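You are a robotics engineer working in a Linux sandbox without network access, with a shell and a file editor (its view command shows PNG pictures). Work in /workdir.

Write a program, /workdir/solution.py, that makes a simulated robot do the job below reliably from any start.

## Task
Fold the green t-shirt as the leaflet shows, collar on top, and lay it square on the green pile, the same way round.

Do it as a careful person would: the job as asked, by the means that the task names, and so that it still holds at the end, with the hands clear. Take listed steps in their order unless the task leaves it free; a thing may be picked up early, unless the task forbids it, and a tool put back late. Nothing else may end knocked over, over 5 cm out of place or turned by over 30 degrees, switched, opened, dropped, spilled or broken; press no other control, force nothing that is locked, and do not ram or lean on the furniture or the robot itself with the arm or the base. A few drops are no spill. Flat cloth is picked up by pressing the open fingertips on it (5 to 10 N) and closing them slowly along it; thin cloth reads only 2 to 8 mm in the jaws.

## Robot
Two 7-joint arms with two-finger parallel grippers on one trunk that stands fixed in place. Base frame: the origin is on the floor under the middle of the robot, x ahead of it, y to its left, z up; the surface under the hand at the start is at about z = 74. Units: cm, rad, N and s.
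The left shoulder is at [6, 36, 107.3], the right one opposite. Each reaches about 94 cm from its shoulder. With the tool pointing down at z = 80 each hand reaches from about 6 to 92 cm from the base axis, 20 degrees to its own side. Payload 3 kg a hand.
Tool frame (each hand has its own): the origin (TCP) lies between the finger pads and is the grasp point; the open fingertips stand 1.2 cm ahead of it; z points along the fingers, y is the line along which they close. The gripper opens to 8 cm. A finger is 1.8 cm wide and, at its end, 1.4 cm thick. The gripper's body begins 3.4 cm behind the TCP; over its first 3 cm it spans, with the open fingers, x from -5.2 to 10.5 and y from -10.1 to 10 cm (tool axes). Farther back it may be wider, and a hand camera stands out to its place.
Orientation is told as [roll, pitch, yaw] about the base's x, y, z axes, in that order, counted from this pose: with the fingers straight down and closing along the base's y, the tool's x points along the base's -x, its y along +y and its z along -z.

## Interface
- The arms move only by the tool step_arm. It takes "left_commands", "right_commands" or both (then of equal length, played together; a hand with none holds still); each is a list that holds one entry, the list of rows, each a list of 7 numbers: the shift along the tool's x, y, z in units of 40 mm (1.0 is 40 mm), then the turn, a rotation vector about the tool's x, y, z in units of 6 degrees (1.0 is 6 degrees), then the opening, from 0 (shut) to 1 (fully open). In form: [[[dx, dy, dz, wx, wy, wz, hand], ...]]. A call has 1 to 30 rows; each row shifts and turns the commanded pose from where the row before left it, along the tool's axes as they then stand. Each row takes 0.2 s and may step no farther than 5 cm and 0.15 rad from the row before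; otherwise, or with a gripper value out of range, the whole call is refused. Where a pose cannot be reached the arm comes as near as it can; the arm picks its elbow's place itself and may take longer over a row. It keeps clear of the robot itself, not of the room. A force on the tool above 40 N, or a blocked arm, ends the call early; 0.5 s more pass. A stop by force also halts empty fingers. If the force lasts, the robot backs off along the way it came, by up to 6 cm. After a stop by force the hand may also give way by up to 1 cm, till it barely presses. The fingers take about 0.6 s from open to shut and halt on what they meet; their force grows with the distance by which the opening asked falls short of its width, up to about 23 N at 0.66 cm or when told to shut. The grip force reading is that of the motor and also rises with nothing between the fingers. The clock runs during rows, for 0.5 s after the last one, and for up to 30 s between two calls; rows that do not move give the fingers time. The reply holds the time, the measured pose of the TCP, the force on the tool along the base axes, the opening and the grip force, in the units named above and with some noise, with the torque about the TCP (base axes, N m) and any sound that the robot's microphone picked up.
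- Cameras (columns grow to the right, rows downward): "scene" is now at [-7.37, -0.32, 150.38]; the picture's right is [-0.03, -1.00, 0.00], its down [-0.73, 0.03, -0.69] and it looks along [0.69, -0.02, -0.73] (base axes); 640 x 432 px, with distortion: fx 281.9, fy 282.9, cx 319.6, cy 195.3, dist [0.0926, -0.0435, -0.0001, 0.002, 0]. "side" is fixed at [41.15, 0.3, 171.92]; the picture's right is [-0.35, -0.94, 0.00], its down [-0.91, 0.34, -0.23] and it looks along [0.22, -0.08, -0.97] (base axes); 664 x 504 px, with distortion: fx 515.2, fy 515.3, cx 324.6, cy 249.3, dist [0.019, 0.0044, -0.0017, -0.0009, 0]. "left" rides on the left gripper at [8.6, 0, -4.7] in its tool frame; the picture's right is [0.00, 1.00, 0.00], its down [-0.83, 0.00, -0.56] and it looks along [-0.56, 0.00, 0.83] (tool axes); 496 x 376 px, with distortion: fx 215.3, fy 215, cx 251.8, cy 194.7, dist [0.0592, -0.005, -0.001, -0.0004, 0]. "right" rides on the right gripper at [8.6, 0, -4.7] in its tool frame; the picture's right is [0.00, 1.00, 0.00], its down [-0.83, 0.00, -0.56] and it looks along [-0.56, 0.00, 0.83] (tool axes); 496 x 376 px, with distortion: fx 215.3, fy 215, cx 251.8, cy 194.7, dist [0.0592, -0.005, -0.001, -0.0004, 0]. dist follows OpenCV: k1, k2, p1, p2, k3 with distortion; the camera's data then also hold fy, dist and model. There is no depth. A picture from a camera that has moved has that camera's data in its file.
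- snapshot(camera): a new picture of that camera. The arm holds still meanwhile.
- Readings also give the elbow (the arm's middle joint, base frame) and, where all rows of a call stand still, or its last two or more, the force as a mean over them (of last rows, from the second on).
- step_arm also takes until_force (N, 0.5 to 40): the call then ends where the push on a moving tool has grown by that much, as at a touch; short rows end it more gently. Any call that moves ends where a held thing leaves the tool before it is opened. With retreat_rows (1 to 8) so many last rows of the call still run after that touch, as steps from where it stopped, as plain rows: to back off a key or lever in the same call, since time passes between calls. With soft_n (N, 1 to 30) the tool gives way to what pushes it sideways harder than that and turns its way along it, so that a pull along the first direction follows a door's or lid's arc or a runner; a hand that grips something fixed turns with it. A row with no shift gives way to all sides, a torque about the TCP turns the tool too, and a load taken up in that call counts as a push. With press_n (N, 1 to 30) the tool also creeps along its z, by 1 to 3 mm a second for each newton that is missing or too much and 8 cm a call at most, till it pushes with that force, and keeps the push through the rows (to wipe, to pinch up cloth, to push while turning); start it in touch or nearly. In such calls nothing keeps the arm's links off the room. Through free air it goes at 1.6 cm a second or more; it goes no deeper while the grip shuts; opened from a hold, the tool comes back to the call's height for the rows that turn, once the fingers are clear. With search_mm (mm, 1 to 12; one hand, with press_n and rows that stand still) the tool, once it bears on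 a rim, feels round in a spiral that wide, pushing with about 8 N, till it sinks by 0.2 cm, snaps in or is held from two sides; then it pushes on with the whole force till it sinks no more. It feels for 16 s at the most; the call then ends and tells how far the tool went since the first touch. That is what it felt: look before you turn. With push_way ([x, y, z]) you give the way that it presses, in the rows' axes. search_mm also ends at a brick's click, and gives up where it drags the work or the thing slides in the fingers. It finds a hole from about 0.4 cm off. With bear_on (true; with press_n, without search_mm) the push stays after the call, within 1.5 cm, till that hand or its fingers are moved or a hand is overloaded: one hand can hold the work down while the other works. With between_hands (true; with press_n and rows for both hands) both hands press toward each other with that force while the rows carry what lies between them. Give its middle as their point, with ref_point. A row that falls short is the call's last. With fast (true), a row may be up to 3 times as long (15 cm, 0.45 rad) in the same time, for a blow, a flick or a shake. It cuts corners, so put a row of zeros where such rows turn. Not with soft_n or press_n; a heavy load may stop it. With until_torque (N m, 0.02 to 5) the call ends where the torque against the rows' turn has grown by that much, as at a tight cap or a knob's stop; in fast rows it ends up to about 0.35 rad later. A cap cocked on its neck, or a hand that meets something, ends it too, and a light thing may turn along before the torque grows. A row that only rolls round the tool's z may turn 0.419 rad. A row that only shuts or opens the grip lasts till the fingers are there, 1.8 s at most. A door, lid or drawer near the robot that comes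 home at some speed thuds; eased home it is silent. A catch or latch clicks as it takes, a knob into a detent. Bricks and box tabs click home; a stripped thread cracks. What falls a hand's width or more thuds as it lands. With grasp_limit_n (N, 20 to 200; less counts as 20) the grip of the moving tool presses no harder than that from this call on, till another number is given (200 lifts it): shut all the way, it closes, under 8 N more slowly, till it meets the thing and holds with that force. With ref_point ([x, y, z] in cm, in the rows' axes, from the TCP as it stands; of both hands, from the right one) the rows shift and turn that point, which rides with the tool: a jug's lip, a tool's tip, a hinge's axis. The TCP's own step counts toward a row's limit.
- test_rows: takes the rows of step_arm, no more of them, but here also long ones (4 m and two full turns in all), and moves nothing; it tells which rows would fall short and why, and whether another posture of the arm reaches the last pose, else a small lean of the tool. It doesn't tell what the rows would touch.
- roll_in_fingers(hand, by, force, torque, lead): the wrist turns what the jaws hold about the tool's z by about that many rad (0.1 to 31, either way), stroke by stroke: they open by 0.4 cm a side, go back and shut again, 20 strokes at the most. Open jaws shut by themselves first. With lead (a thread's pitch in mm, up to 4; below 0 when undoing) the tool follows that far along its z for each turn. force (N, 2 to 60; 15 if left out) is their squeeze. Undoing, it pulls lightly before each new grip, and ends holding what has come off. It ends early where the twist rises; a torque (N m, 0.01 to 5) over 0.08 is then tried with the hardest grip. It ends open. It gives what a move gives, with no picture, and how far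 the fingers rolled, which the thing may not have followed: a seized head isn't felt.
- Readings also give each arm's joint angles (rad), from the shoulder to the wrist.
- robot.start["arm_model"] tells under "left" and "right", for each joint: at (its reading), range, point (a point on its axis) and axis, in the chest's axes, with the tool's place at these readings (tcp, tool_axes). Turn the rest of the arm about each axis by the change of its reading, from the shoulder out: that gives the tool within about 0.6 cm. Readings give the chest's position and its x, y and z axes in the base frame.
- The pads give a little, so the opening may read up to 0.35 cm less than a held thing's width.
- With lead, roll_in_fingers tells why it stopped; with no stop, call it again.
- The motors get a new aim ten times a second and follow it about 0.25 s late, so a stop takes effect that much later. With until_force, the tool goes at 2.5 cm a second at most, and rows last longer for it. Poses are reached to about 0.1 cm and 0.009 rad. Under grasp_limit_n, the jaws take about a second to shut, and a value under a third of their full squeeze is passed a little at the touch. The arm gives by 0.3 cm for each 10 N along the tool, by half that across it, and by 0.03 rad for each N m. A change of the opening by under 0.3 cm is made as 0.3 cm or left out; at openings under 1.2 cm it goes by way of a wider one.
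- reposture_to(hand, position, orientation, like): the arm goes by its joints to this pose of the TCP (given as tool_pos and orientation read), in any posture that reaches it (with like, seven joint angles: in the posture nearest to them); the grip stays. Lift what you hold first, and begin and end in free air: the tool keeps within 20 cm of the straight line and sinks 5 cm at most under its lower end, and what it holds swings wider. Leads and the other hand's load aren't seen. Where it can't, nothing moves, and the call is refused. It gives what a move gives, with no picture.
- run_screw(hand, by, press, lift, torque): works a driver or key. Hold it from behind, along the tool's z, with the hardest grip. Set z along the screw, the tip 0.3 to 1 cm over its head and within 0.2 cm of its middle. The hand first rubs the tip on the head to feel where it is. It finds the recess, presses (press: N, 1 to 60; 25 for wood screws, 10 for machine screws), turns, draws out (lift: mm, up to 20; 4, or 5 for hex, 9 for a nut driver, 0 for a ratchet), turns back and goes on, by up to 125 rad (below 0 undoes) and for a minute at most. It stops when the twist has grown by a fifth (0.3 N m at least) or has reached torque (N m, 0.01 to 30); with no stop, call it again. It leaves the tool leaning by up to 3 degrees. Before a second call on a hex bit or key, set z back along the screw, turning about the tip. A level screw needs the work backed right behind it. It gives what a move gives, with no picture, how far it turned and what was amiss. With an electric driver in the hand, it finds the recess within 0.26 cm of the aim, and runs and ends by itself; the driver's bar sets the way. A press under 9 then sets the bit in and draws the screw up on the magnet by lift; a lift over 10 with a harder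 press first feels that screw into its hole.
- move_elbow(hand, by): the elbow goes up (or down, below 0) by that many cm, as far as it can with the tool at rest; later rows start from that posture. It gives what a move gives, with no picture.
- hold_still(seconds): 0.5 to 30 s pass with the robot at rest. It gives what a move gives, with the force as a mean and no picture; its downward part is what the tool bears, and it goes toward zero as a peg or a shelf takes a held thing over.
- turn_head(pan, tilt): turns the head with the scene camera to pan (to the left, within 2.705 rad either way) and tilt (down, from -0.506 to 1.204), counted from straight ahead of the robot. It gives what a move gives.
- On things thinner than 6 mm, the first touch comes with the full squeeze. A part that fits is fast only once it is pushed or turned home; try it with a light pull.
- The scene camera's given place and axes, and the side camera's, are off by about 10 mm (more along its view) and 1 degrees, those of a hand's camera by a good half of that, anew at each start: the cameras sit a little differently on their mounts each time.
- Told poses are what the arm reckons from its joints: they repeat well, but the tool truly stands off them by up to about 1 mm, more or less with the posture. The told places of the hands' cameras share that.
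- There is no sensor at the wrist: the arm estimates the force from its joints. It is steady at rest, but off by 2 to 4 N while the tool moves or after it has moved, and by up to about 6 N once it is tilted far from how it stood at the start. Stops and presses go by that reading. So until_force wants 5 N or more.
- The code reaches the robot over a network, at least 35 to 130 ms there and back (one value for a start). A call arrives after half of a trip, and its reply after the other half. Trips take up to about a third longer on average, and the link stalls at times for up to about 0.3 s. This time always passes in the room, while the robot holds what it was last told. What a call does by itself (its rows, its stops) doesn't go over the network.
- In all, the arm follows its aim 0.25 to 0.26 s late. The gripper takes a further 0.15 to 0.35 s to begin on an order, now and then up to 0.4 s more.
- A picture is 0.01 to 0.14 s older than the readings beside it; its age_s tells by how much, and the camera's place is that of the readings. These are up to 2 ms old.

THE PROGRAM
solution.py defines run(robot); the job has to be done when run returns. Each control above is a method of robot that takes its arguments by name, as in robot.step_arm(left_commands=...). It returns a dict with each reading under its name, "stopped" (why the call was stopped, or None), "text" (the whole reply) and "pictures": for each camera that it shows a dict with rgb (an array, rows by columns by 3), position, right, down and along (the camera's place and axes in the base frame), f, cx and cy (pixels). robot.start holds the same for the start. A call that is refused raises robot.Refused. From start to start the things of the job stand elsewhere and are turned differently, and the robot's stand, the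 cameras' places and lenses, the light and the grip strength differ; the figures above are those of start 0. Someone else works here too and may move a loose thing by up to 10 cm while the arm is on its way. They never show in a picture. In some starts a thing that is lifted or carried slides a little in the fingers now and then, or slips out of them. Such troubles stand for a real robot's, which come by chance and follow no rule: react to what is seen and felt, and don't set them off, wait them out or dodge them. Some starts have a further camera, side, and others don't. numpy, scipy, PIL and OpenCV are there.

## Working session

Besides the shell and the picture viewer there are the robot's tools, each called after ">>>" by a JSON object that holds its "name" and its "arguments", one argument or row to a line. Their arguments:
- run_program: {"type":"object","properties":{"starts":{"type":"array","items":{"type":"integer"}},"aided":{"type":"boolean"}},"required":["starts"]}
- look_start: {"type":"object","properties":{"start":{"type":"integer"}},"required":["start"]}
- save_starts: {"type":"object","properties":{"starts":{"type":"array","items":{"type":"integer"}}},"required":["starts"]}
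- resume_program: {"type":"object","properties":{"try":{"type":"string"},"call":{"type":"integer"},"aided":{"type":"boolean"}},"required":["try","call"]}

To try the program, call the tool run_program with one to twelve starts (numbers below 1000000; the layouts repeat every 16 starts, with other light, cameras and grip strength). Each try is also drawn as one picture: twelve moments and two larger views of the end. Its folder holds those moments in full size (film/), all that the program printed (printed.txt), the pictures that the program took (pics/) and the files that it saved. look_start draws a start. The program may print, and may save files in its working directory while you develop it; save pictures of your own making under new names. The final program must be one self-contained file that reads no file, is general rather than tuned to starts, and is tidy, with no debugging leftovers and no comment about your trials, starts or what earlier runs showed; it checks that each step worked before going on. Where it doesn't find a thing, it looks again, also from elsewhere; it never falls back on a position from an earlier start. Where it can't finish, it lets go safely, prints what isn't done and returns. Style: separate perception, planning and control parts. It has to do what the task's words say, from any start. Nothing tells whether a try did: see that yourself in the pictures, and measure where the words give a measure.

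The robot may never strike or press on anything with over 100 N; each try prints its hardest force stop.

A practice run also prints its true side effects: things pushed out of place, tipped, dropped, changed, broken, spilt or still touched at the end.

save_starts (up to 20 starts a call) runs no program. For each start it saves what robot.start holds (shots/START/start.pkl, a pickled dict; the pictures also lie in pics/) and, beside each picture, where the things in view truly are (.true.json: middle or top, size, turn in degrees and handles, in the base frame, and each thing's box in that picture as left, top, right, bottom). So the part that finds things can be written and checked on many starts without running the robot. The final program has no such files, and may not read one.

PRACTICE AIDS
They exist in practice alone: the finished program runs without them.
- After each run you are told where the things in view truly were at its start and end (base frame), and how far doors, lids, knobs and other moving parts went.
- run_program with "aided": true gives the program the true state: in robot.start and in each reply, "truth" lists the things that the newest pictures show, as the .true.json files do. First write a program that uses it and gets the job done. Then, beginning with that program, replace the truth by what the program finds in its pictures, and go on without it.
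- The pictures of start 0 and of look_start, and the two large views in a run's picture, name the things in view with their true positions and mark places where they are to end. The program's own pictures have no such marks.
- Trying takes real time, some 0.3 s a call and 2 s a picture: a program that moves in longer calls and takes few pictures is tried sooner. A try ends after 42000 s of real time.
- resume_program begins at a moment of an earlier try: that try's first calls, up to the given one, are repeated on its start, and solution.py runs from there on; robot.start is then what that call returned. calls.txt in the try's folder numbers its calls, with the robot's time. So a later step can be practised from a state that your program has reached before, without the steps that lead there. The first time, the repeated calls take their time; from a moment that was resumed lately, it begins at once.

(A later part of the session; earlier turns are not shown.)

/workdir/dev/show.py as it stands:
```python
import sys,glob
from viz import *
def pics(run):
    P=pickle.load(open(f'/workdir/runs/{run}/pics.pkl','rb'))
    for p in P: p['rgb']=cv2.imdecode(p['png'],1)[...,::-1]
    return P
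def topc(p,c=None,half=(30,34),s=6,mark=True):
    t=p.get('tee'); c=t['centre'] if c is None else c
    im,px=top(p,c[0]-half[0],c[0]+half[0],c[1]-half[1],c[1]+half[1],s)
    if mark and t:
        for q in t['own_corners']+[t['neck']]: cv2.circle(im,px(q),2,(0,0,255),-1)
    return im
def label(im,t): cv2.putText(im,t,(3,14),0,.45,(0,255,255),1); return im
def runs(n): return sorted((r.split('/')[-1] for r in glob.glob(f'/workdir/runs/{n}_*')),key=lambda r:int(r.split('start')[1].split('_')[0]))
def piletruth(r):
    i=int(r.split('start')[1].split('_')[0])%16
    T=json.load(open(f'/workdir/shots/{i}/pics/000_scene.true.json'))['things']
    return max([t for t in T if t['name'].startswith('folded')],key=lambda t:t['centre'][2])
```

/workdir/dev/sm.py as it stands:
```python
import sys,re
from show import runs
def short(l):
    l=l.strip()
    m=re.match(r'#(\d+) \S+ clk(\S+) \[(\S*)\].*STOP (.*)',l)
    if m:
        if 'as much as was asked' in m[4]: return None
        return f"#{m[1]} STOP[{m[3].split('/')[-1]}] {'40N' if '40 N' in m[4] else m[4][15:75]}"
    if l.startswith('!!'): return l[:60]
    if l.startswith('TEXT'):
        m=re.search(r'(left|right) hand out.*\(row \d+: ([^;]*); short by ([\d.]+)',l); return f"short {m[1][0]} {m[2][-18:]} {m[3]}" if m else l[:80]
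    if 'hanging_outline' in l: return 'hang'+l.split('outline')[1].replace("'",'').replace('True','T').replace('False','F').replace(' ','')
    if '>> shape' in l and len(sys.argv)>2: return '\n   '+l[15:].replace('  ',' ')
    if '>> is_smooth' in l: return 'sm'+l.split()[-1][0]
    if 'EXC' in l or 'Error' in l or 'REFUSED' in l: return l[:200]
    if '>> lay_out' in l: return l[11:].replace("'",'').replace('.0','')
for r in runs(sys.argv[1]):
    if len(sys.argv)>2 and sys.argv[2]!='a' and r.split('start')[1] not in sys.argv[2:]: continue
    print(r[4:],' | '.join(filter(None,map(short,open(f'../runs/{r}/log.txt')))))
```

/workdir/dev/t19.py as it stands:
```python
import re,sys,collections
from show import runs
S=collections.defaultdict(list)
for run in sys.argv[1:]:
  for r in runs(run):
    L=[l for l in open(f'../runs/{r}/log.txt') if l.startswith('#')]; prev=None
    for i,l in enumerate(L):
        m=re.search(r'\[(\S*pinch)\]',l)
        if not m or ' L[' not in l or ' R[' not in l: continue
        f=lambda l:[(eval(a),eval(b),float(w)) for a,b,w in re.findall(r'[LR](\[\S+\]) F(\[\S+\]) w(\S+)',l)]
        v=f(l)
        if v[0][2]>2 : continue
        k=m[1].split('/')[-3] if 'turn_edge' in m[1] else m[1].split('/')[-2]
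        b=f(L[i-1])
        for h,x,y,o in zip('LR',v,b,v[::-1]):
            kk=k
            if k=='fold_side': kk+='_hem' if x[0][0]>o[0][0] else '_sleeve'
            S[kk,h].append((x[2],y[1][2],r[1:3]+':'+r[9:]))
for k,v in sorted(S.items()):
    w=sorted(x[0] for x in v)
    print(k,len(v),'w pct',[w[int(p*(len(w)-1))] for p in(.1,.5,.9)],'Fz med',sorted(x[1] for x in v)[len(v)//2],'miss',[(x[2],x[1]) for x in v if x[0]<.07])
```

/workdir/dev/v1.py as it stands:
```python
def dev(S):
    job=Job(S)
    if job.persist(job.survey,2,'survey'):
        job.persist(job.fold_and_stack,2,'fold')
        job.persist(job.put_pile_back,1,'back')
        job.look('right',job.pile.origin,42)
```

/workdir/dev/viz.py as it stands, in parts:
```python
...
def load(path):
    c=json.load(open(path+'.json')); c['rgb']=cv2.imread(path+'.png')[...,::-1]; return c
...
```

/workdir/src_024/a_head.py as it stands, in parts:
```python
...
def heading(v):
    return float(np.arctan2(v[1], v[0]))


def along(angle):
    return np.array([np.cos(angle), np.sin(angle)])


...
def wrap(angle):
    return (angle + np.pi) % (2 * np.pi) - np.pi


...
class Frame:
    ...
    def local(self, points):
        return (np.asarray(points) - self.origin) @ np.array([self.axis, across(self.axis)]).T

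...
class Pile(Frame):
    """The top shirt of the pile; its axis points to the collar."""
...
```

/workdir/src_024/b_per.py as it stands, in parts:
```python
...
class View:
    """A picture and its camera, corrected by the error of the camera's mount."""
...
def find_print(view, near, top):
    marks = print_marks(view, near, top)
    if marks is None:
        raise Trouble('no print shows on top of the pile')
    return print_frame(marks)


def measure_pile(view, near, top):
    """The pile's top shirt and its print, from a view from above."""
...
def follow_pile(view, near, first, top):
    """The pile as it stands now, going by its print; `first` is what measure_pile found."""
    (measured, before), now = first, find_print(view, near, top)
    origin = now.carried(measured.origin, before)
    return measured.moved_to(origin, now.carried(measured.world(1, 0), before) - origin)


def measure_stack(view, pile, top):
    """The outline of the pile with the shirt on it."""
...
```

```bash
cd /workdir/dev; cat > t21.py <<'EOF'
"""the program's own final check, offline"""
import sys,pickle,re
from show import *
exec(''.join(open(f'/workdir/src/{f}.py').read() for f in('a_head','b_per','c_plan')))
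np.set_printoptions(precision=1,suppress=True,floatmode='fixed',sign=' ',linewidth=170)
for run in sys.argv[1:]:
  for r in runs(run):
    A=pics(r); D=pickle.load(open(f'/workdir/runs/{r}/data.pkl','rb')); top=D['top']
    V=lambda p:View(p,p['cam'],p['mount'])
    top_=lambda q:max([x for x in q['truth'] if x['name'].startswith('folded')],key=lambda x:x['centre'][2])
    f=[x for x in A if x['tag']=='survey' and x['cam']=='right' and x['mount'] is not None][-1]
    first=measure_pile(V(f),np.array(top_(f)['centre'][:2]),top)
    for i,p in enumerate(A):
        if not p['tag'].endswith('check_stack'): continue
        q=[x for x in A[:i] if x['tag'].endswith('see_pile')][-1]; t=top_(q)
        pile=follow_pile(V(q),np.array(t['centre'][:2]),first,top); tp=Pile(t['centre'][:2],along(np.radians(t['yaw']+90)),22.9,18.9)
        rim=pile.local(measure_stack(V(p),pile,top)); o=np.array([rim.max(0),-rim.min(0)])-[pile.length/2,pile.width/2]
        ask=wrap(heading(find_print(V(p),pile.origin,top+2).axis)-heading(pile.axis)-heading(first[1].axis)+heading(first[0].axis))
        sc=max(o.max()/2.3,o.sum(0).max()/3.4,abs(ask)/.14)
        C=tp.local(np.array(p['tee']['corners'])[:,:2])
        print(r[1:3],r[9:].ljust(3),f'{pile.length:.1f}x{pile.width:.1f} da {np.degrees(wrap(heading(pile.axis)-heading(tp.axis))):4.1f}',tp.local(pile.origin),'far/left/near/right',o.ravel(),f'ask {np.degrees(ask):5.1f} score {sc:.2f}','*' if sc>1 else ' ',f'true v {C[:,1].min():.1f} {C[:,1].max():.1f} neck',tp.local(p['tee']['neck'][:2]))
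EOF
python3 t21.py 022 023 024
```

```text
22 18  21.7x18.1 da -1.3 [-0.0  0.0] far/left/near/right [ 1.2  0.6  0.7  1.5] ask  -4.8 score 0.67   true v -11.0 9.0 neck [10.8 -2.4]
22 20  21.8x18.2 da -0.9 [-0.0  0.0] far/left/near/right [ 0.7  1.1  1.7  1.2] ask  -0.4 score 0.73   true v -10.7 10.4 neck [10.7 -1.4]
22 22  21.9x17.9 da  0.3 [-0.0 -0.1] far/left/near/right [ 1.6  0.8  1.0  1.2] ask  -2.7 score 0.78   true v -9.8 9.1 neck [11.8 -0.9]
22 23  21.8x17.8 da -0.0 [-0.1  0.0] far/left/near/right [-0.4  0.5  0.8  1.4] ask  -2.2 score 0.60   true v -9.3 8.6 neck [ 9.5 -1.4]
22 24  21.9x18.0 da -0.9 [-0.0 -0.1] far/left/near/right [ 1.1  0.1  1.2  0.9] ask  -6.8 score 0.84   true v -8.4 8.5 neck [10.6 -2.6]
22 28  21.6x17.7 da  0.2 [-0.1  0.0] far/left/near/right [ 0.8  0.6  0.9  0.9] ask  -0.7 score 0.47   true v -8.6 8.3 neck [11.0 -1.7]
22 31  21.7x17.9 da -0.0 [-0.0  0.1] far/left/near/right [ 1.4  1.6  0.6  1.9] ask  -2.5 score 1.04 * true v -11.1 10.1 neck [12.1 -1.8]
22 32  21.8x17.8 da  0.6 [-0.1 -0.0] far/left/near/right [ 1.3 -0.1  0.6  1.8] ask  -1.6 score 0.79   true v -10.3 8.3 neck [11.8 -1.4]
22 35  21.8x18.2 da -0.7 [-0.1  0.1] far/left/near/right [ 0.7  0.8  1.4 -0.2] ask  -4.1 score 0.64   true v -8.8 9.4 neck [11.4 -0.9]
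22 37  21.8x17.9 da -0.1 [-0.1 -0.1] far/left/near/right [ 0.8 -0.0  1.3  2.0] ask  -4.5 score 0.89   true v -10.7 8.3 neck [11.3 -3.1]
22 41  21.9x17.9 da  0.1 [-0.1  0.1] far/left/near/right [ 0.6  0.6  1.1  1.6] ask   2.5 score 0.72   true v -8.5 8.4 neck [10.6 -0.5]
22 45  21.9x17.9 da  0.1 [ 0.1 -0.1] far/left/near/right [ 1.8  1.5  1.2  0.2] ask   2.0 score 0.89   true v -8.1 9.7 neck [ 12.1   1.3]
23 26  21.8x17.9 da -0.3 [-0.1 -0.1] far/left/near/right [ 0.6  0.2  0.8  0.6] ask  -3.9 score 0.48   true v -9.2 9.3 neck [11.1 -0.5]
23 27  21.7x18.2 da -0.9 [-0.0 -0.0] far/left/near/right [ 1.5  0.3  1.6  1.1] ask  -2.8 score 0.89   true v -10.3 8.3 neck [11.7 -1.6]
23 33  21.7x17.9 da -0.1 [-0.0  0.1] far/left/near/right [ 0.8  0.8  0.8  0.8] ask  -1.7 score 0.49   true v -9.3 8.2 neck [ 10.7   0.7]
23 34  21.6x18.0 da -1.3 [-0.1 -0.1] far/left/near/right [ 0.6 -0.1  0.4  1.9] ask  -3.8 score 0.81   true v -11.0 8.2 neck [10.9 -1.3]
23 36  21.9x18.3 da -1.3 [ 0.1 -0.0] far/left/near/right [ 0.6 -0.1  0.8  1.6] ask  -7.9 score 0.99   true v -10.9 8.5 neck [11.0 -2.3]
23 36  21.9x18.3 da -1.2 [ 0.0 -0.0] far/left/near/right [ 1.0  0.3  0.8  1.3] ask  -2.7 score 0.58   true v -10.8 8.9 neck [11.4 -0.9]
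23 38  21.8x17.8 da -0.1 [-0.1 -0.1] far/left/near/right [ 0.6  0.2  0.8  1.1] ask  -0.5 score 0.46   true v -9.0 8.1 neck [10.8 -0.2]
23 39  21.9x18.0 da -0.9 [-0.0 -0.2] far/left/near/right [ 0.7  0.3  0.8  1.2] ask  -2.4 score 0.53   true v -9.9 8.7 neck [11.0 -1.1]
23 47  21.8x17.9 da  0.7 [-0.1  0.1] far/left/near/right [ 1.1 -0.4  2.7  1.6] ask   0.2 score 1.17 * true v -10.2 8.2 neck [10.6 -1.4]
23 47  21.8x17.9 da  0.7 [-0.1  0.1] far/left/near/right [ 0.8  0.3  1.9  0.5] ask  -1.2 score 0.81   true v -8.9 9.3 neck [ 10.5   0.5]
23 48  21.9x17.8 da  1.1 [ 0.1 -0.0] far/left/near/right [ 0.7 -0.1  1.3  1.2] ask  -1.7 score 0.59   true v -9.8 8.2 neck [11.7 -1.1]
23 48  21.9x17.8 da  0.9 [ 0.1 -0.1] far/left/near/right [ 1.1  0.6  0.7  0.4] ask   5.4 score 0.67   true v -8.7 9.1 neck [ 11.9   1.3]
23 53  21.5x17.7 da -0.0 [-0.3  0.1] far/left/near/right [ 0.2 -0.2  2.7  0.0] ask   4.7 score 1.16 * true v -8.4 8.1 neck [ 9.6 -0.7]
23 57  21.8x17.8 da -0.0 [-0.1  0.1] far/left/near/right [ 3.0 -0.1  1.1  1.7] ask  -4.8 score 1.31 * true v -10.0 7.9 neck [11.7 -2.2]
23 57  21.8x17.8 da -0.0 [-0.1  0.1] far/left/near/right [ 0.8  0.8  1.4  0.7] ask  -5.3 score 0.66   true v -8.4 9.4 neck [10.5 -1.5]
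24 64  21.9x17.9 da  0.8 [ 0.1  0.1] far/left/near/right [ 1.0  0.2  0.6  1.7] ask  -3.7 score 0.72   true v -10.3 8.5 neck [11.7 -1.5]
24 66  22.0x18.1 da -0.7 [ 0.0  0.1] far/left/near/right [ 0.8 -0.0  0.8  0.6] ask  -3.8 score 0.47   true v -9.9 8.1 neck [10.8 -0.2]
24 67  21.7x18.0 da -0.5 [ 0.0  0.0] far/left/near/right [ 1.5  1.5  0.5  1.9] ask -10.5 score 1.31 * true v -11.6 9.3 neck [11.9 -1.8]
24 68  21.9x18.2 da -0.5 [-0.2 -0.0] far/left/near/right [ 0.4  0.6  1.2  0.3] ask  -4.2 score 0.53   true v -9.2 8.8 neck [ 10.3   0.3]
24 71  21.8x17.9 da -0.7 [ 0.0  0.1] far/left/near/right [ 0.9  1.6  1.0 -0.6] ask  -0.4 score 0.68   true v -7.7 9.1 neck [ 11.2   0.6]
24 73  21.8x17.9 da  0.7 [-0.1 -0.1] far/left/near/right [ 0.6  0.3  1.0  1.0] ask  -3.8 score 0.47   true v -9.3 8.4 neck [10.2 -1.6]
24 74  21.8x17.8 da  0.0 [-0.0 -0.1] far/left/near/right [ 0.8  0.0  0.1  1.8] ask  -4.5 score 0.80   true v -11.2 8.5 neck [11.7 -1.7]
24 75  21.9x18.4 da -1.1 [-0.1 -0.1] far/left/near/right [ 1.6  0.5  0.6  0.4] ask  -2.8 score 0.69   true v -9.5 9.0 neck [11.2 -1.9]
24 77  21.8x17.8 da  0.4 [ 0.0 -0.1] far/left/near/right [ 2.6  3.0  0.1  2.0] ask  -0.1 score 1.49 * true v -11.6 11.8 neck [12.4 -1.1]
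24 78  21.7x17.8 da  0.1 [-0.2 -0.0] far/left/near/right [ 2.3  2.6  0.9  2.1] ask  -9.0 score 1.36 * true v -10.4 12.0 neck [11.7 -4.8]
24 81  21.7x17.9 da  0.3 [-0.1 -0.1] far/left/near/right [-0.1  1.5  1.3  1.0] ask  -2.2 score 0.71   true v -9.8 9.7 neck [ 9.9  1.0]
```

```bash
cd /workdir; sed -i 's/job.persist(job.fold_and_stack,2,/job.persist(job.fold_and_stack,3,/' dev/v1.py; sh dev/mk.sh v1; python3 -c "
import ast,builtins,sys
src=open('solution.py').read(); g={}; exec(compile(src,'s','exec'),g)
names={n.id for n in ast.walk(ast.parse(src)) if isinstance(n,ast.Name) and isinstance(n.ctx,ast.Load)}
loc={n.id for n in ast.walk(ast.parse(src)) if isinstance(n,ast.Name) and not isinstance(n.ctx,ast.Load)}|{a.arg for a in ast.walk(ast.parse(src)) if isinstance(a,ast.arg)}|{f.name for f in ast.walk(ast.parse(src)) if isinstance(f,(ast.FunctionDef,ast.ExceptHandler))}
print('undefined',names-loc-set(g)-set(dir(builtins)))
J=g['Job']; at={n.attr for n in ast.walk(ast.parse(open('src/e_job.py').read())) if isinstance(n,ast.Attribute) and isinstance(n.value,ast.Name) and n.value.id=='self'}
print(at-set(dir(J)))"
```

```text
undefined set()
{'robot', 'home', 'leeway', 'pile_place', 'mounts', 'pile', 'first_sight', 'top', 'hem', 'room', 'laid', 'arms'}
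```

>>> {"name": "run_program", "arguments": {
  "starts": [83,85,86,87,88,90,91,92,93,94,95,97],
  "aided": true
}}

```text
start 83: the program ran to its end; ended at 246 s after 138 calls; force stops 0; side effects: none; picture: runs/025_start83/film.png
truly, at the start (base frame, cm): green t-shirt middle [68.4, 25.9, 76.8], its own corners (two of the hem, then the upper outer ends) [[64.9, 20.3, 74.2], [74.1, 20.6, 74.2], [77.6, 22.7, 74.1], [59.3, 24.0, 74.1]], the middle of its top edge [73.2, 34.8, 74.2], 21% lying open; folded green t-shirt middle [59.6, -4.9, 77.1], turned -107.0 degrees; folded green t-shirt middle [60.2, -5.9, 75.0], turned -110.0 degrees
truly, at the end (base frame, cm): green t-shirt middle [59.8, -5.8, 79.6], its own corners (two of the hem, then the upper outer ends) [[68.6, -2.2, 78.5], [62.9, -12.3, 78.6], [64.8, -5.9, 80.2], [63.2, -10.2, 78.4]], the middle of its top edge [71.7, -10.6, 78.4], 30% lying open; folded green t-shirt middle [61.6, -6.0, 77.1], turned -111.0 degrees; folded green t-shirt middle [62.8, -6.6, 75.0], turned -110.0 degrees

start 85: the program ran to its end; ended at 251 s after 144 calls; force stops 0; side effects: none; picture: runs/025_start85/film.png
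truly, at the start (base frame, cm): green t-shirt middle [44.9, 14.8, 76.8], its own corners (two of the hem, then the upper outer ends) [[44.8, 8.3, 74.2], [52.5, 13.2, 74.2], [54.4, 16.8, 74.1], [38.1, 8.5, 74.1]], the middle of its top edge [44.5, 25.0, 74.2], 21% lying open; folded green t-shirt middle [35.5, -25.5, 77.1], turned -83.0 degrees; folded green t-shirt middle [36.9, -25.8, 75.0], turned -86.0 degrees; t-shirt leaflet middle [78.8, 16.6, 87.3], turned -82.0 degrees
truly, at the end (base frame, cm): green t-shirt middle [33.6, -26.1, 79.6], its own corners (two of the hem, then the upper outer ends) [[38.0, -22.4, 78.7], [42.3, -33.1, 78.6], [36.3, -30.3, 80.3], [38.9, -23.7, 79.5]], the middle of its top edge [46.0, -26.2, 78.3], 29% lying open; folded green t-shirt middle [34.8, -25.8, 77.1], turned -90.0 degrees; folded green t-shirt middle [36.4, -25.6, 75.0], turned -89.0 degrees

start 86: the program ran to its end; ended at 195 s after 112 calls; force stops 0; side effects: none; picture: runs/025_start86/film.png
truly, at the start (base frame, cm): green t-shirt middle [49.8, 7.7, 76.8], its own corners (two of the hem, then the upper outer ends) [[48.2, 1.3, 74.2], [56.9, 4.5, 74.2], [59.5, 7.6, 74.1], [41.7, 3.0, 74.1]], the middle of its top edge [51.5, 17.7, 74.2], 20% lying open; folded green t-shirt middle [51.1, -32.0, 77.1], turned -91.0 degrees; folded green t-shirt middle [52.1, -33.0, 75.0], turned -94.0 degrees; t-shirt leaflet middle [81.3, 3.4, 87.3], turned -88.0 degrees
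truly, at the end (base frame, cm): green t-shirt middle [49.5, -31.5, 79.6], its own corners (two of the hem, then the upper outer ends) [[57.8, -24.0, 79.0], [54.7, -38.4, 78.6], [55.0, -26.0, 80.2], [52.7, -31.2, 78.7]], the middle of its top edge [61.8, -31.3, 78.3], 29% lying open; folded green t-shirt middle [51.1, -32.0, 77.1], turned -91.0 degrees; folded green t-shirt middle [52.1, -33.0, 75.0], turned -94.0 degrees

start 87: the program ran to its end; ended at 537 s after 282 calls; force stops 0; side effects: none; picture: runs/025_start87/film.png
truly, at the start (base frame, cm): green t-shirt middle [58.2, 27.1, 76.8], its own corners (two of the hem, then the upper outer ends) [[54.3, 21.8, 74.2], [63.5, 21.5, 74.2], [67.1, 23.4, 74.1], [48.9, 25.8, 74.1]], the middle of its top edge [63.5, 35.8, 74.2], 20% lying open; folded green t-shirt middle [50.5, -7.4, 77.1], turned -76.0 degrees; folded green t-shirt middle [51.9, -7.3, 75.0], turned -79.0 degrees
truly, at the end (base frame, cm): green t-shirt middle [50.5, -8.2, 79.5], its own corners (two of the hem, then the upper outer ends) [[57.3, -2.5, 78.8], [58.1, -12.1, 78.6], [57.3, -9.2, 78.5], [55.7, -10.9, 79.1]], the middle of its top edge [62.6, -5.7, 78.3], 29% lying open; folded green t-shirt middle [51.5, -7.8, 77.1], turned -79.0 degrees; folded green t-shirt middle [53.1, -6.8, 75.0], turned -79.0 degrees

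start 88: the program ran to its end; ended at 1088 s after 567 calls; force stops 0; side effects: none; picture: runs/025_start88/film.png
truly, at the start (base frame, cm): green t-shirt middle [46.2, 5.5, 76.8], its own corners (two of the hem, then the upper outer ends) [[45.8, -1.0, 74.2], [53.7, 3.7, 74.2], [55.7, 7.3, 74.1], [39.1, -0.6, 74.1]], the middle of its top edge [46.0, 15.7, 74.2], 20% lying open; t-shirt leaflet middle [73.3, 6.6, 87.3], turned -84.0 degrees; folded green t-shirt middle [43.1, -35.2, 77.1], turned -106.0 degrees; folded green t-shirt middle [43.7, -36.3, 75.0], turned -109.0 degrees
truly, at the end (base frame, cm): green t-shirt middle [40.9, 5.3, 75.5], its own corners (two of the hem, then the upper outer ends) [[43.9, -5.0, 74.2], [41.2, 5.2, 74.2], [44.9, 23.9, 75.3], [34.1, -9.6, 74.3]], the middle of its top edge [31.0, 8.7, 74.2], 38% lying open; folded green t-shirt middle [43.1, -35.9, 77.1], turned -101.0 degrees; folded green t-shirt middle [43.8, -36.4, 75.0], turned -108.0 degrees

start 90: the program ran to its end; ended at 263 s after 148 calls; force stops 0; side effects: none; picture: runs/025_start90/film.png
truly, at the start (base frame, cm): green t-shirt middle [68.8, 15.4, 76.8], its own corners (two of the hem, then the upper outer ends) [[68.1, 8.9, 74.2], [76.3, 13.1, 74.2], [78.4, 16.5, 74.1], [61.4, 9.7, 74.1]], the middle of its top edge [69.3, 25.5, 74.2], 20% lying open; folded green t-shirt middle [53.8, -17.2, 77.1], turned -75.0 degrees; folded green t-shirt middle [55.1, -17.0, 75.0], turned -78.0 degrees
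truly, at the end (base frame, cm): green t-shirt middle [52.2, -17.7, 79.6], its own corners (two of the hem, then the upper outer ends) [[56.5, -11.5, 78.7], [59.5, -23.5, 78.6], [56.8, -17.6, 79.3], [55.9, -17.4, 78.4]], the middle of its top edge [64.7, -14.3, 78.3], 30% lying open; folded green t-shirt middle [54.0, -17.5, 77.1], turned -78.0 degrees; folded green t-shirt middle [55.4, -16.7, 75.0], turned -77.0 degrees

start 91: the program ran to its end; ended at 240 s after 138 calls; force stops 0; side effects: none; picture: runs/025_start91/film.png
truly, at the start (base frame, cm): green t-shirt middle [42.3, 25.7, 76.8], its own corners (two of the hem, then the upper outer ends) [[39.9, 19.6, 74.2], [48.9, 21.6, 74.2], [51.9, 24.3, 74.1], [33.7, 22.1, 74.1]], the middle of its top edge [45.3, 35.4, 74.2], 20% lying open; t-shirt leaflet middle [74.8, 20.5, 87.3], turned -81.0 degrees; folded green t-shirt middle [36.9, -5.8, 77.1], turned -106.0 degrees; folded green t-shirt middle [37.6, -6.9, 75.0], turned -109.0 degrees
truly, at the end (base frame, cm): green t-shirt middle [35.4, -6.5, 79.5], its own corners (two of the hem, then the upper outer ends) [[43.4, -4.6, 79.2], [41.9, -15.3, 78.6], [36.4, -11.5, 79.1], [39.0, -2.9, 79.3]], the middle of its top edge [46.4, -12.2, 78.4], 30% lying open; folded green t-shirt middle [36.2, -7.4, 77.1], turned -115.0 degrees; folded green t-shirt middle [36.5, -7.1, 75.0], turned -114.0 degrees

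start 92: the program ran to its end; ended at 201 s after 115 calls; force stops 0; side effects: none; picture: runs/025_start92/film.png
truly, at the start (base frame, cm): green t-shirt middle [59.8, -1.0, 76.8], its own corners (two of the hem, then the upper outer ends) [[58.3, -7.4, 74.2], [66.9, -4.2, 74.2], [69.5, -1.0, 74.1], [51.8, -5.8, 74.1]], the middle of its top edge [61.4, 9.0, 74.2], 21% lying open; folded green t-shirt middle [52.3, -27.9, 77.1], turned -73.0 degrees; folded green t-shirt middle [53.7, -27.8, 75.0], turned -76.0 degrees
truly, at the end (base frame, cm): green t-shirt middle [51.8, -28.1, 79.6], its own corners (two of the hem, then the upper outer ends) [[57.3, -23.3, 78.6], [62.4, -31.6, 79.2], [56.8, -23.1, 80.1], [58.2, -24.1, 78.7]], the middle of its top edge [63.1, -24.2, 78.3], 28% lying open; folded green t-shirt middle [52.3, -27.9, 77.1], turned -73.0 degrees; folded green t-shirt middle [53.7, -27.8, 75.0], turned -76.0 degrees

start 93: the program ran to its end; ended at 264 s after 147 calls; force stops 0; side effects: none; picture: runs/025_start93/film.png
truly, at the start (base frame, cm): green t-shirt middle [46.5, -10.2, 76.8], its own corners (two of the hem, then the upper outer ends) [[46.8, -16.7, 74.2], [54.2, -11.2, 74.2], [55.8, -7.5, 74.1], [40.1, -17.0, 74.1]], the middle of its top edge [45.3, -0.1, 74.2], 20% lying open; folded green t-shirt middle [42.4, -44.5, 77.1], turned -89.0 degrees; folded green t-shirt middle [43.5, -45.3, 75.0], turned -92.0 degrees; t-shirt leaflet middle [71.8, -23.1, 87.3], turned -92.0 degrees
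truly, at the end (base frame, cm): green t-shirt middle [40.8, -44.8, 79.9], its own corners (two of the hem, then the upper outer ends) [[49.0, -40.3, 78.6], [46.7, -49.8, 78.5], [44.2, -47.6, 80.5], [43.5, -43.9, 79.8]], the middle of its top edge [53.0, -43.3, 78.3], 26% lying open; folded green t-shirt middle [42.0, -44.4, 77.1], turned -86.0 degrees; folded green t-shirt middle [43.4, -44.4, 75.0], turned -87.0 degrees

start 94: the program ran to its end; ended at 634 s after 336 calls; force stops 0; side effects: none; picture: runs/025_start94/film.png
truly, at the start (base frame, cm): green t-shirt middle [65.9, 28.3, 76.8], its own corners (two of the hem, then the upper outer ends) [[64.9, 21.8, 74.2], [73.2, 25.7, 74.2], [75.5, 29.1, 74.1], [58.3, 22.9, 74.1]], the middle of its top edge [66.7, 38.4, 74.2], 21% lying open; folded green t-shirt middle [59.5, -1.1, 77.1], turned -57.0 degrees; folded green t-shirt middle [60.7, -1.5, 75.0], turned -59.0 degrees
truly, at the end (base frame, cm): green t-shirt middle [57.9, -2.4, 79.6], its own corners (two of the hem, then the upper outer ends) [[63.4, 6.0, 78.8], [67.3, -2.3, 78.5], [60.0, 2.1, 79.5], [64.4, -3.2, 79.6]], the middle of its top edge [66.9, 5.0, 78.3], 28% lying open; folded green t-shirt middle [59.4, -1.8, 77.1], turned -57.0 degrees; folded green t-shirt middle [59.8, -1.6, 75.0], turned -58.0 degrees

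start 95: the program ran to its end; ended at 241 s after 142 calls; force stops 0; side effects: none; picture: runs/025_start95/film.png
truly, at the start (base frame, cm): green t-shirt middle [59.3, -17.2, 76.8], its own corners (two of the hem, then the upper outer ends) [[56.7, -23.2, 74.2], [65.7, -21.6, 74.2], [68.8, -19.0, 74.1], [50.6, -20.4, 74.1]], the middle of its top edge [62.8, -7.6, 74.2], 20% lying open; folded green t-shirt middle [53.7, -43.9, 77.1], turned -108.0 degrees; folded green t-shirt middle [54.3, -44.9, 75.0], turned -110.0 degrees
truly, at the end (base frame, cm): green t-shirt middle [52.4, -42.6, 79.5], its own corners (two of the hem, then the upper outer ends) [[59.4, -38.6, 78.5], [58.0, -50.0, 78.5], [57.2, -41.4, 78.5], [59.6, -36.3, 79.1]], the middle of its top edge [64.8, -46.0, 78.2], 31% lying open; folded green t-shirt middle [53.5, -43.1, 77.1], turned -103.0 degrees; folded green t-shirt middle [53.9, -44.3, 75.0], turned -105.0 degrees

start 97: the program ran to its end; ended at 212 s after 124 calls; force stops 0; side effects: none; picture: runs/025_start97/film.png
truly, at the start (base frame, cm): green t-shirt middle [70.0, 15.3, 76.8], its own corners (two of the hem, then the upper outer ends) [[70.2, 8.8, 74.2], [77.7, 14.1, 74.2], [79.3, 17.9, 74.1], [63.5, 8.6, 74.1]], the middle of its top edge [68.9, 25.5, 74.2], 21% lying open; folded green t-shirt middle [66.6, -20.5, 77.1], turned -93.0 degrees; folded green t-shirt middle [67.6, -21.7, 75.0], turned -95.0 degrees
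truly, at the end (base frame, cm): green t-shirt middle [65.7, -20.4, 79.6], its own corners (two of the hem, then the upper outer ends) [[72.8, -14.6, 78.8], [70.2, -29.6, 78.8], [72.7, -24.5, 78.3], [73.0, -18.0, 78.6]], the middle of its top edge [78.1, -21.3, 78.3], 29% lying open; folded green t-shirt middle [66.6, -20.5, 77.1], turned -93.0 degrees; folded green t-shirt middle [67.6, -21.7, 75.0], turned -95.0 degrees
```

```bash
cd /workdir/dev; python3 sm.py 025 2>&1 | sed 's/!! TROUBLE the shirt is not to be seen/nS/g' | cut -c1-1100; python3 t21.py 025; python3 t17.py 025 | cut -c1-120; python3 t19.py 025; python3 fs.py 025 4 >/dev/null
```

```text
start83 [[73, 10], [57.8, -23.2]] | hang(F,29,r) | hang(T,34,r) | smT
start85 [[62, 0], [41.4, -41]] | hang(F,30,r) | hang(T,34,r) | smT
start86 [[64, 0], [51.1, -32.2]] | hang(T,33,r) | smT
start87 [[66, 2], [55.9, -31]] | hang(F,34,r) | hang(T,35,l) | smT | !! TROUBLE the shirt does not lie square on the pile | nS | nS | nS | nS | hang(F,20,r) | hang(F,32,l) | hang(F,35,r) | hang(T,36,l) | smT
start88 [[57, -2], [45, -35.9]] | hang(F,32,r) | hang(F,28,r) | hang(F,27,r) | hang(F,26,l) | hang(F,31,l) | hang(T,35,l) | #177 STOP[stretch] 18 (left hand): the held thing left the tool; the commanded  | !! TROUBLE the cloth is not between the fingers | hang(T,34,l) | smF | smF | smF | smF | hang(F,28,r) | hang(T,34,r) | hang(F,30,r) | hang(T,35,l) | !! TROUBLE the hem does not lie open | hang(T,34,l) | hang(F,29,r) | hang(T,32,r) | smF | smF | smF | smF | hang(F,19,r) | hang(F,17,r) | hang(F,17,r) | hang(F,17,r) | !! TROUBLE an end of the shirt cannot be picked up
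start90 [[72, 8], [56.4, -26.7]] | hang(F,28,r) | hang(T,35,r) | smT
start91 [[58, 2], [47.9, -32]] | hang(T,34,l) | smT | short l meet the other arm 1.2
start92 [[65, 6], [52.4, -28.1]] | hang(T,32,r) | smT
start93 [[56, 0], [42.2, -40.7]] | hang(F,31,r) | hang(T,34,r) | smF | smT
start94 [[71, 10], [67.7, -24.5]] | hang(T,34,r) | smT | !! TROUBLE the shirt does not lie square on the pile | nS | nS | nS | nS | hang(F,19,r) | hang(F,28,l) | hang(F,31,l) | hang(F,22,l) | hang(F,33,r) | hang(T,35,l) | smT
start95 [[70, 6], [55, -27.4]] | hang(F,22,r) | hang(T,35,l) | smT
start97 [[74, 10], [66.5, -20.4]] | hang(F,32,r) | hang(T,34,r) | smT
25 83  21.9x18.2 da -0.4 [-0.1  0.0] far/left/near/right [ 0.7  0.6  1.5  1.9] ask  -4.3 score 0.84   true v -11.2 9.0 neck [10.9 -0.6]
25 85  22.0x18.0 da -0.7 [ 0.0  0.0] far/left/near/right [ 0.8  0.4  0.8  1.4] ask  -5.3 score 0.66   true v -9.4 8.8 neck [11.0 -0.4]
25 86  21.9x17.8 da  0.8 [-0.0 -0.1] far/left/near/right [ 0.8  1.3  1.3  0.9] ask   0.4 score 0.65   true v -7.9 9.9 neck [ 10.7   0.9]
25 87  21.8x17.9 da -0.8 [-0.2 -0.1] far/left/near/right [-0.2  1.9  0.7  1.9] ask  -2.2 score 1.09 * true v -10.5 10.6 neck [ 9.7 -1.1]
25 87  21.8x17.9 da -0.7 [-0.2 -0.1] far/left/near/right [ 0.6  0.6  0.9  0.9] ask   0.9 score 0.44   true v -9.6 9.0 neck [11.1 -0.1]
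25 90  21.9x17.9 da -0.3 [ 0.0  0.1] far/left/near/right [ 1.1  0.9  1.5  1.7] ask  -1.1 score 0.77   true v -8.3 9.5 neck [ 11.1   0.7]
25 91  21.9x18.4 da -0.8 [-0.1 -0.0] far/left/near/right [ 0.8  1.9  1.0  0.9] ask  -1.7 score 0.84   true v -9.5 9.8 neck [11.2 -0.0]
25 92  21.9x17.8 da  0.5 [ 0.0 -0.2] far/left/near/right [ 0.7  0.4  0.4  1.4] ask   0.2 score 0.62   true v -9.5 7.8 neck [ 11.4   0.4]
25 93  21.7x17.7 da  0.9 [-0.2 -0.1] far/left/near/right [ 0.9 -0.2  0.6  1.0] ask  -2.0 score 0.43   true v -9.7 8.3 neck [ 11.1   0.1]
25 94  21.9x17.9 da -0.4 [-0.1 -0.0] far/left/near/right [ 0.0  2.3  1.4  1.1] ask  -0.9 score 1.00 * true v -8.3 11.2 neck [ 9.8  0.5]
25 94  21.9x17.9 da -0.3 [-0.1  0.0] far/left/near/right [ 0.3  1.4  1.1  0.5] ask   2.5 score 0.59   true v -8.5 10.2 neck [ 9.8  1.5]
25 95  21.9x17.9 da  0.5 [ 0.1  0.2] far/left/near/right [ 1.3  1.3  1.0  1.2] ask  -1.6 score 0.75   true v -9.2 9.4 neck [11.6 -0.2]
25 97  21.7x17.9 da  0.3 [-0.1  0.1] far/left/near/right [ 1.1  1.0  0.7  0.7] ask  -1.8 score 0.55   true v -9.6 8.9 neck [11.5 -0.2]
('lay_from_hem', 'L') 25 w pct [0.19, 0.26, 0.45] Fz med 5.8 miss []
('lay_from_hem', 'R') 25 w pct [0.19, 0.22, 0.28] Fz med 6.2 miss []
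('pinch_edge', 'L') 15 w pct [0.53, 0.66, 0.74] Fz med 6.0 miss []
('pinch_edge', 'R') 15 w pct [0.46, 0.6, 0.66] Fz med 6.3 miss []
('turn_edge', 'L') 39 w pct [0.21, 0.27, 0.34] Fz med 5.5 miss []
('turn_edge', 'R') 39 w pct [0.23, 0.27, 0.34] Fz med 5.5 miss []Traceback (most recent call last):
  File "/workdir/dev/t17.py", line 18, in <module>
    a,b,c=f(g[0]),f(g[1]),f(lay); sh=[l for l in log if '>> shape' in l and log.index(l)<log.index(g[0])][-1]
            ~^^^
IndexError: list index out of range
```

View /tmp/a.png

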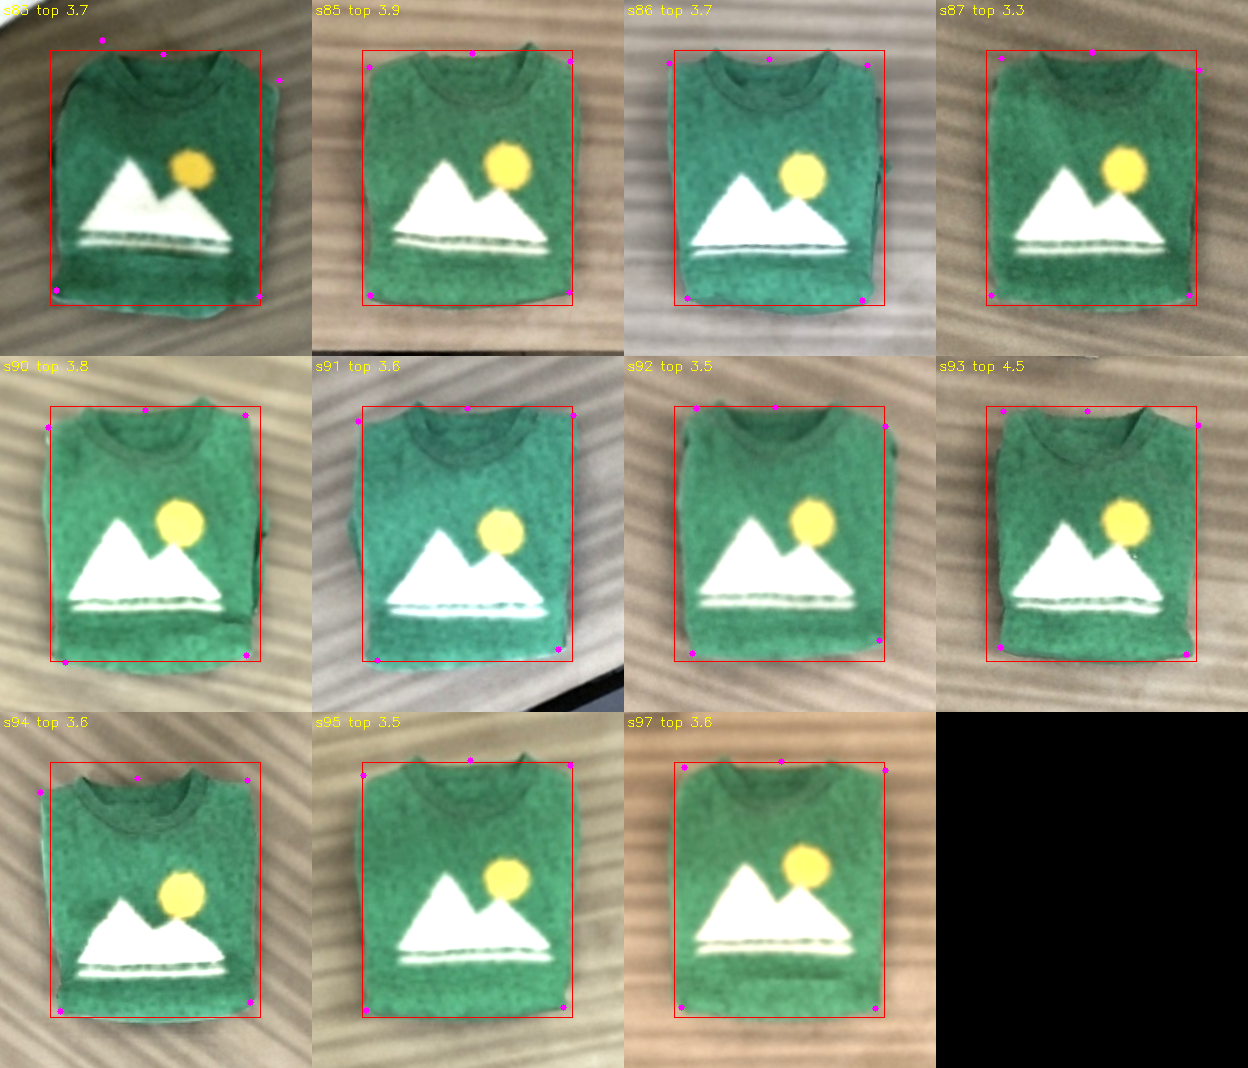

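```bash
cd /workdir/dev; python3 vp.py 025 88 "take_end|stretch|see_spread|find_heap left" 10 0.33; grep -E ">> shape|is_smooth|hanging|!!|STOP.*(held|40 N)" ../runs/025_start88/log.txt | cut -c1-130 | sed 's/>> shape Shape//; s/>> stretch hanging_outline/H/'
```

```text
   H(False,32,r)
   H(False,28,r)
   H(False,27,r)
   H(False,26,l)
   H(False,31,l)
   H(True,35,l)
    o[58.8 -0.3] a2.3 w31.9 l30.3 sc0.15 sk0.08 out[[29.7, 24.6], [25.8, -25.0]]
#177 7841s clk321.6 [spread/hang_by_sleeves/stretch]  L[42.1,20.8,119.0] F[-2.1,0.0,-0.2] w0.0 q[0.6,-0.5,-0.2,2.3,-0.1,1.4,-1.1] 
   !! TROUBLE the cloth is not between the fingers
   H(True,34,l)
    o[57.9 -0.6] a-6.2 w31.8 l32.0 sc0.18 sk-0.06 out[[27.5, 25.0], [30.2, -25.0]]
    o[57.  -2.4] a-5.9 w32.5 l41.0 sc0.21 sk-0.09 out[[31.0, 20.3], [31.4, -19.2]]
   >> is_smooth False
    o[57.  -2.4] a-5.3 w32.4 l40.9 sc0.22 sk-0.08 out[[31.1, 20.1], [31.3, -19.4]]
    o[56.6 -2.5] a-4.0 w31.5 l43.2 sc2.02 sk-0.04 out[[31.5, 19.5], [31.9, -18.6]]
   >> is_smooth False
    o[56.6 -2.4] a-2.9 w31.6 l43.3 sc5.07 sk-0.02 out[[31.8, 19.2], [31.5, -19.1]]
    o[57.4 -2.5] a-1.1 w31.4 l41.1 sc0.20 sk-0.04 out[[31.8, 19.2], [32.1, -18.3]]
   >> is_smooth False
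    o[57.4 -2.4] a-0.1 w31.6 l41.2 sc0.20 sk-0.02 out[[32.2, 18.7], [31.7, -18.7]]
    o[57.1 -2.2] a-2.6 w31.3 l41.7 sc0.25 sk-0.03 out[[32.0, 19.0], [31.5, -17.8]]
   >> is_smooth False
   H(False,28,r)
   H(True,34,r)
    o[53.4  1.2] a8.4 w31.9 l29.3 sc0.16 sk-0.00 out[[26.7, 25.4], [19.1, -18.8]]
   H(False,30,r)
   H(True,35,l)
    o[57.2  5. ] a30.1 w29.2 l36.5 sc3.14 sk0.22 out[[34.8, 13.0], [18.5, -24.0]]
   !! TROUBLE the hem does not lie open
   H(True,34,l)
    o[59.4 -1.3] a-1.3 w31.9 l33.6 sc0.27 sk-0.01 out[[26.9, 25.3], [28.3, -23.5]]
   H(False,29,r)
   H(True,32,r)
    o[56.7 -0.6] a-25.0 w31.6 l30.8 sc0.13 sk-0.03 out[[23.4, 18.7], [31.8, -20.7]]
    o[58.  -1.9] a-8.7 w31.3 l42.3 sc1.99 sk-0.01 out[[32.2, 22.2], [30.9, -17.5]]
   >> is_smooth False
    o[58.2 -0.8] a-2.2 w30.8 l42.5 sc3.98 sk0.10 out[[34.5, 19.3], [30.6, -20.2]]
    o[58.1 -1.8] a-4.9 w31.7 l42.0 sc0.21 sk-0.03 out[[30.7, 19.9], [32.4, -18.2]]
   >> is_smooth False
    o[58.1 -1.6] a-3.7 w31.5 l42.1 sc0.17 sk-0.00 out[[31.1, 19.3], [32.1, -18.8]]
    o[57.6 -2.5] a-9.6 w32.1 l42.4 sc0.30 sk-0.08 out[[30.4, 20.7], [33.0, -17.4]]
   >> is_smooth False
    o[57.6 -2.4] a-8.8 w31.8 l42.3 sc0.29 sk-0.07 out[[30.6, 20.4], [33.0, -17.8]]
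    o[56.5 -2.4] a-8.4 w31.8 l41.2 sc0.80 sk-0.01 out[[30.4, 19.7], [31.4, -17.6]]
   >> is_smooth False
   H(False,19,r)
   H(False,17,r)
   H(False,17,r)
   H(False,17,r)
   !! TROUBLE an end of the shirt cannot be picked up
```

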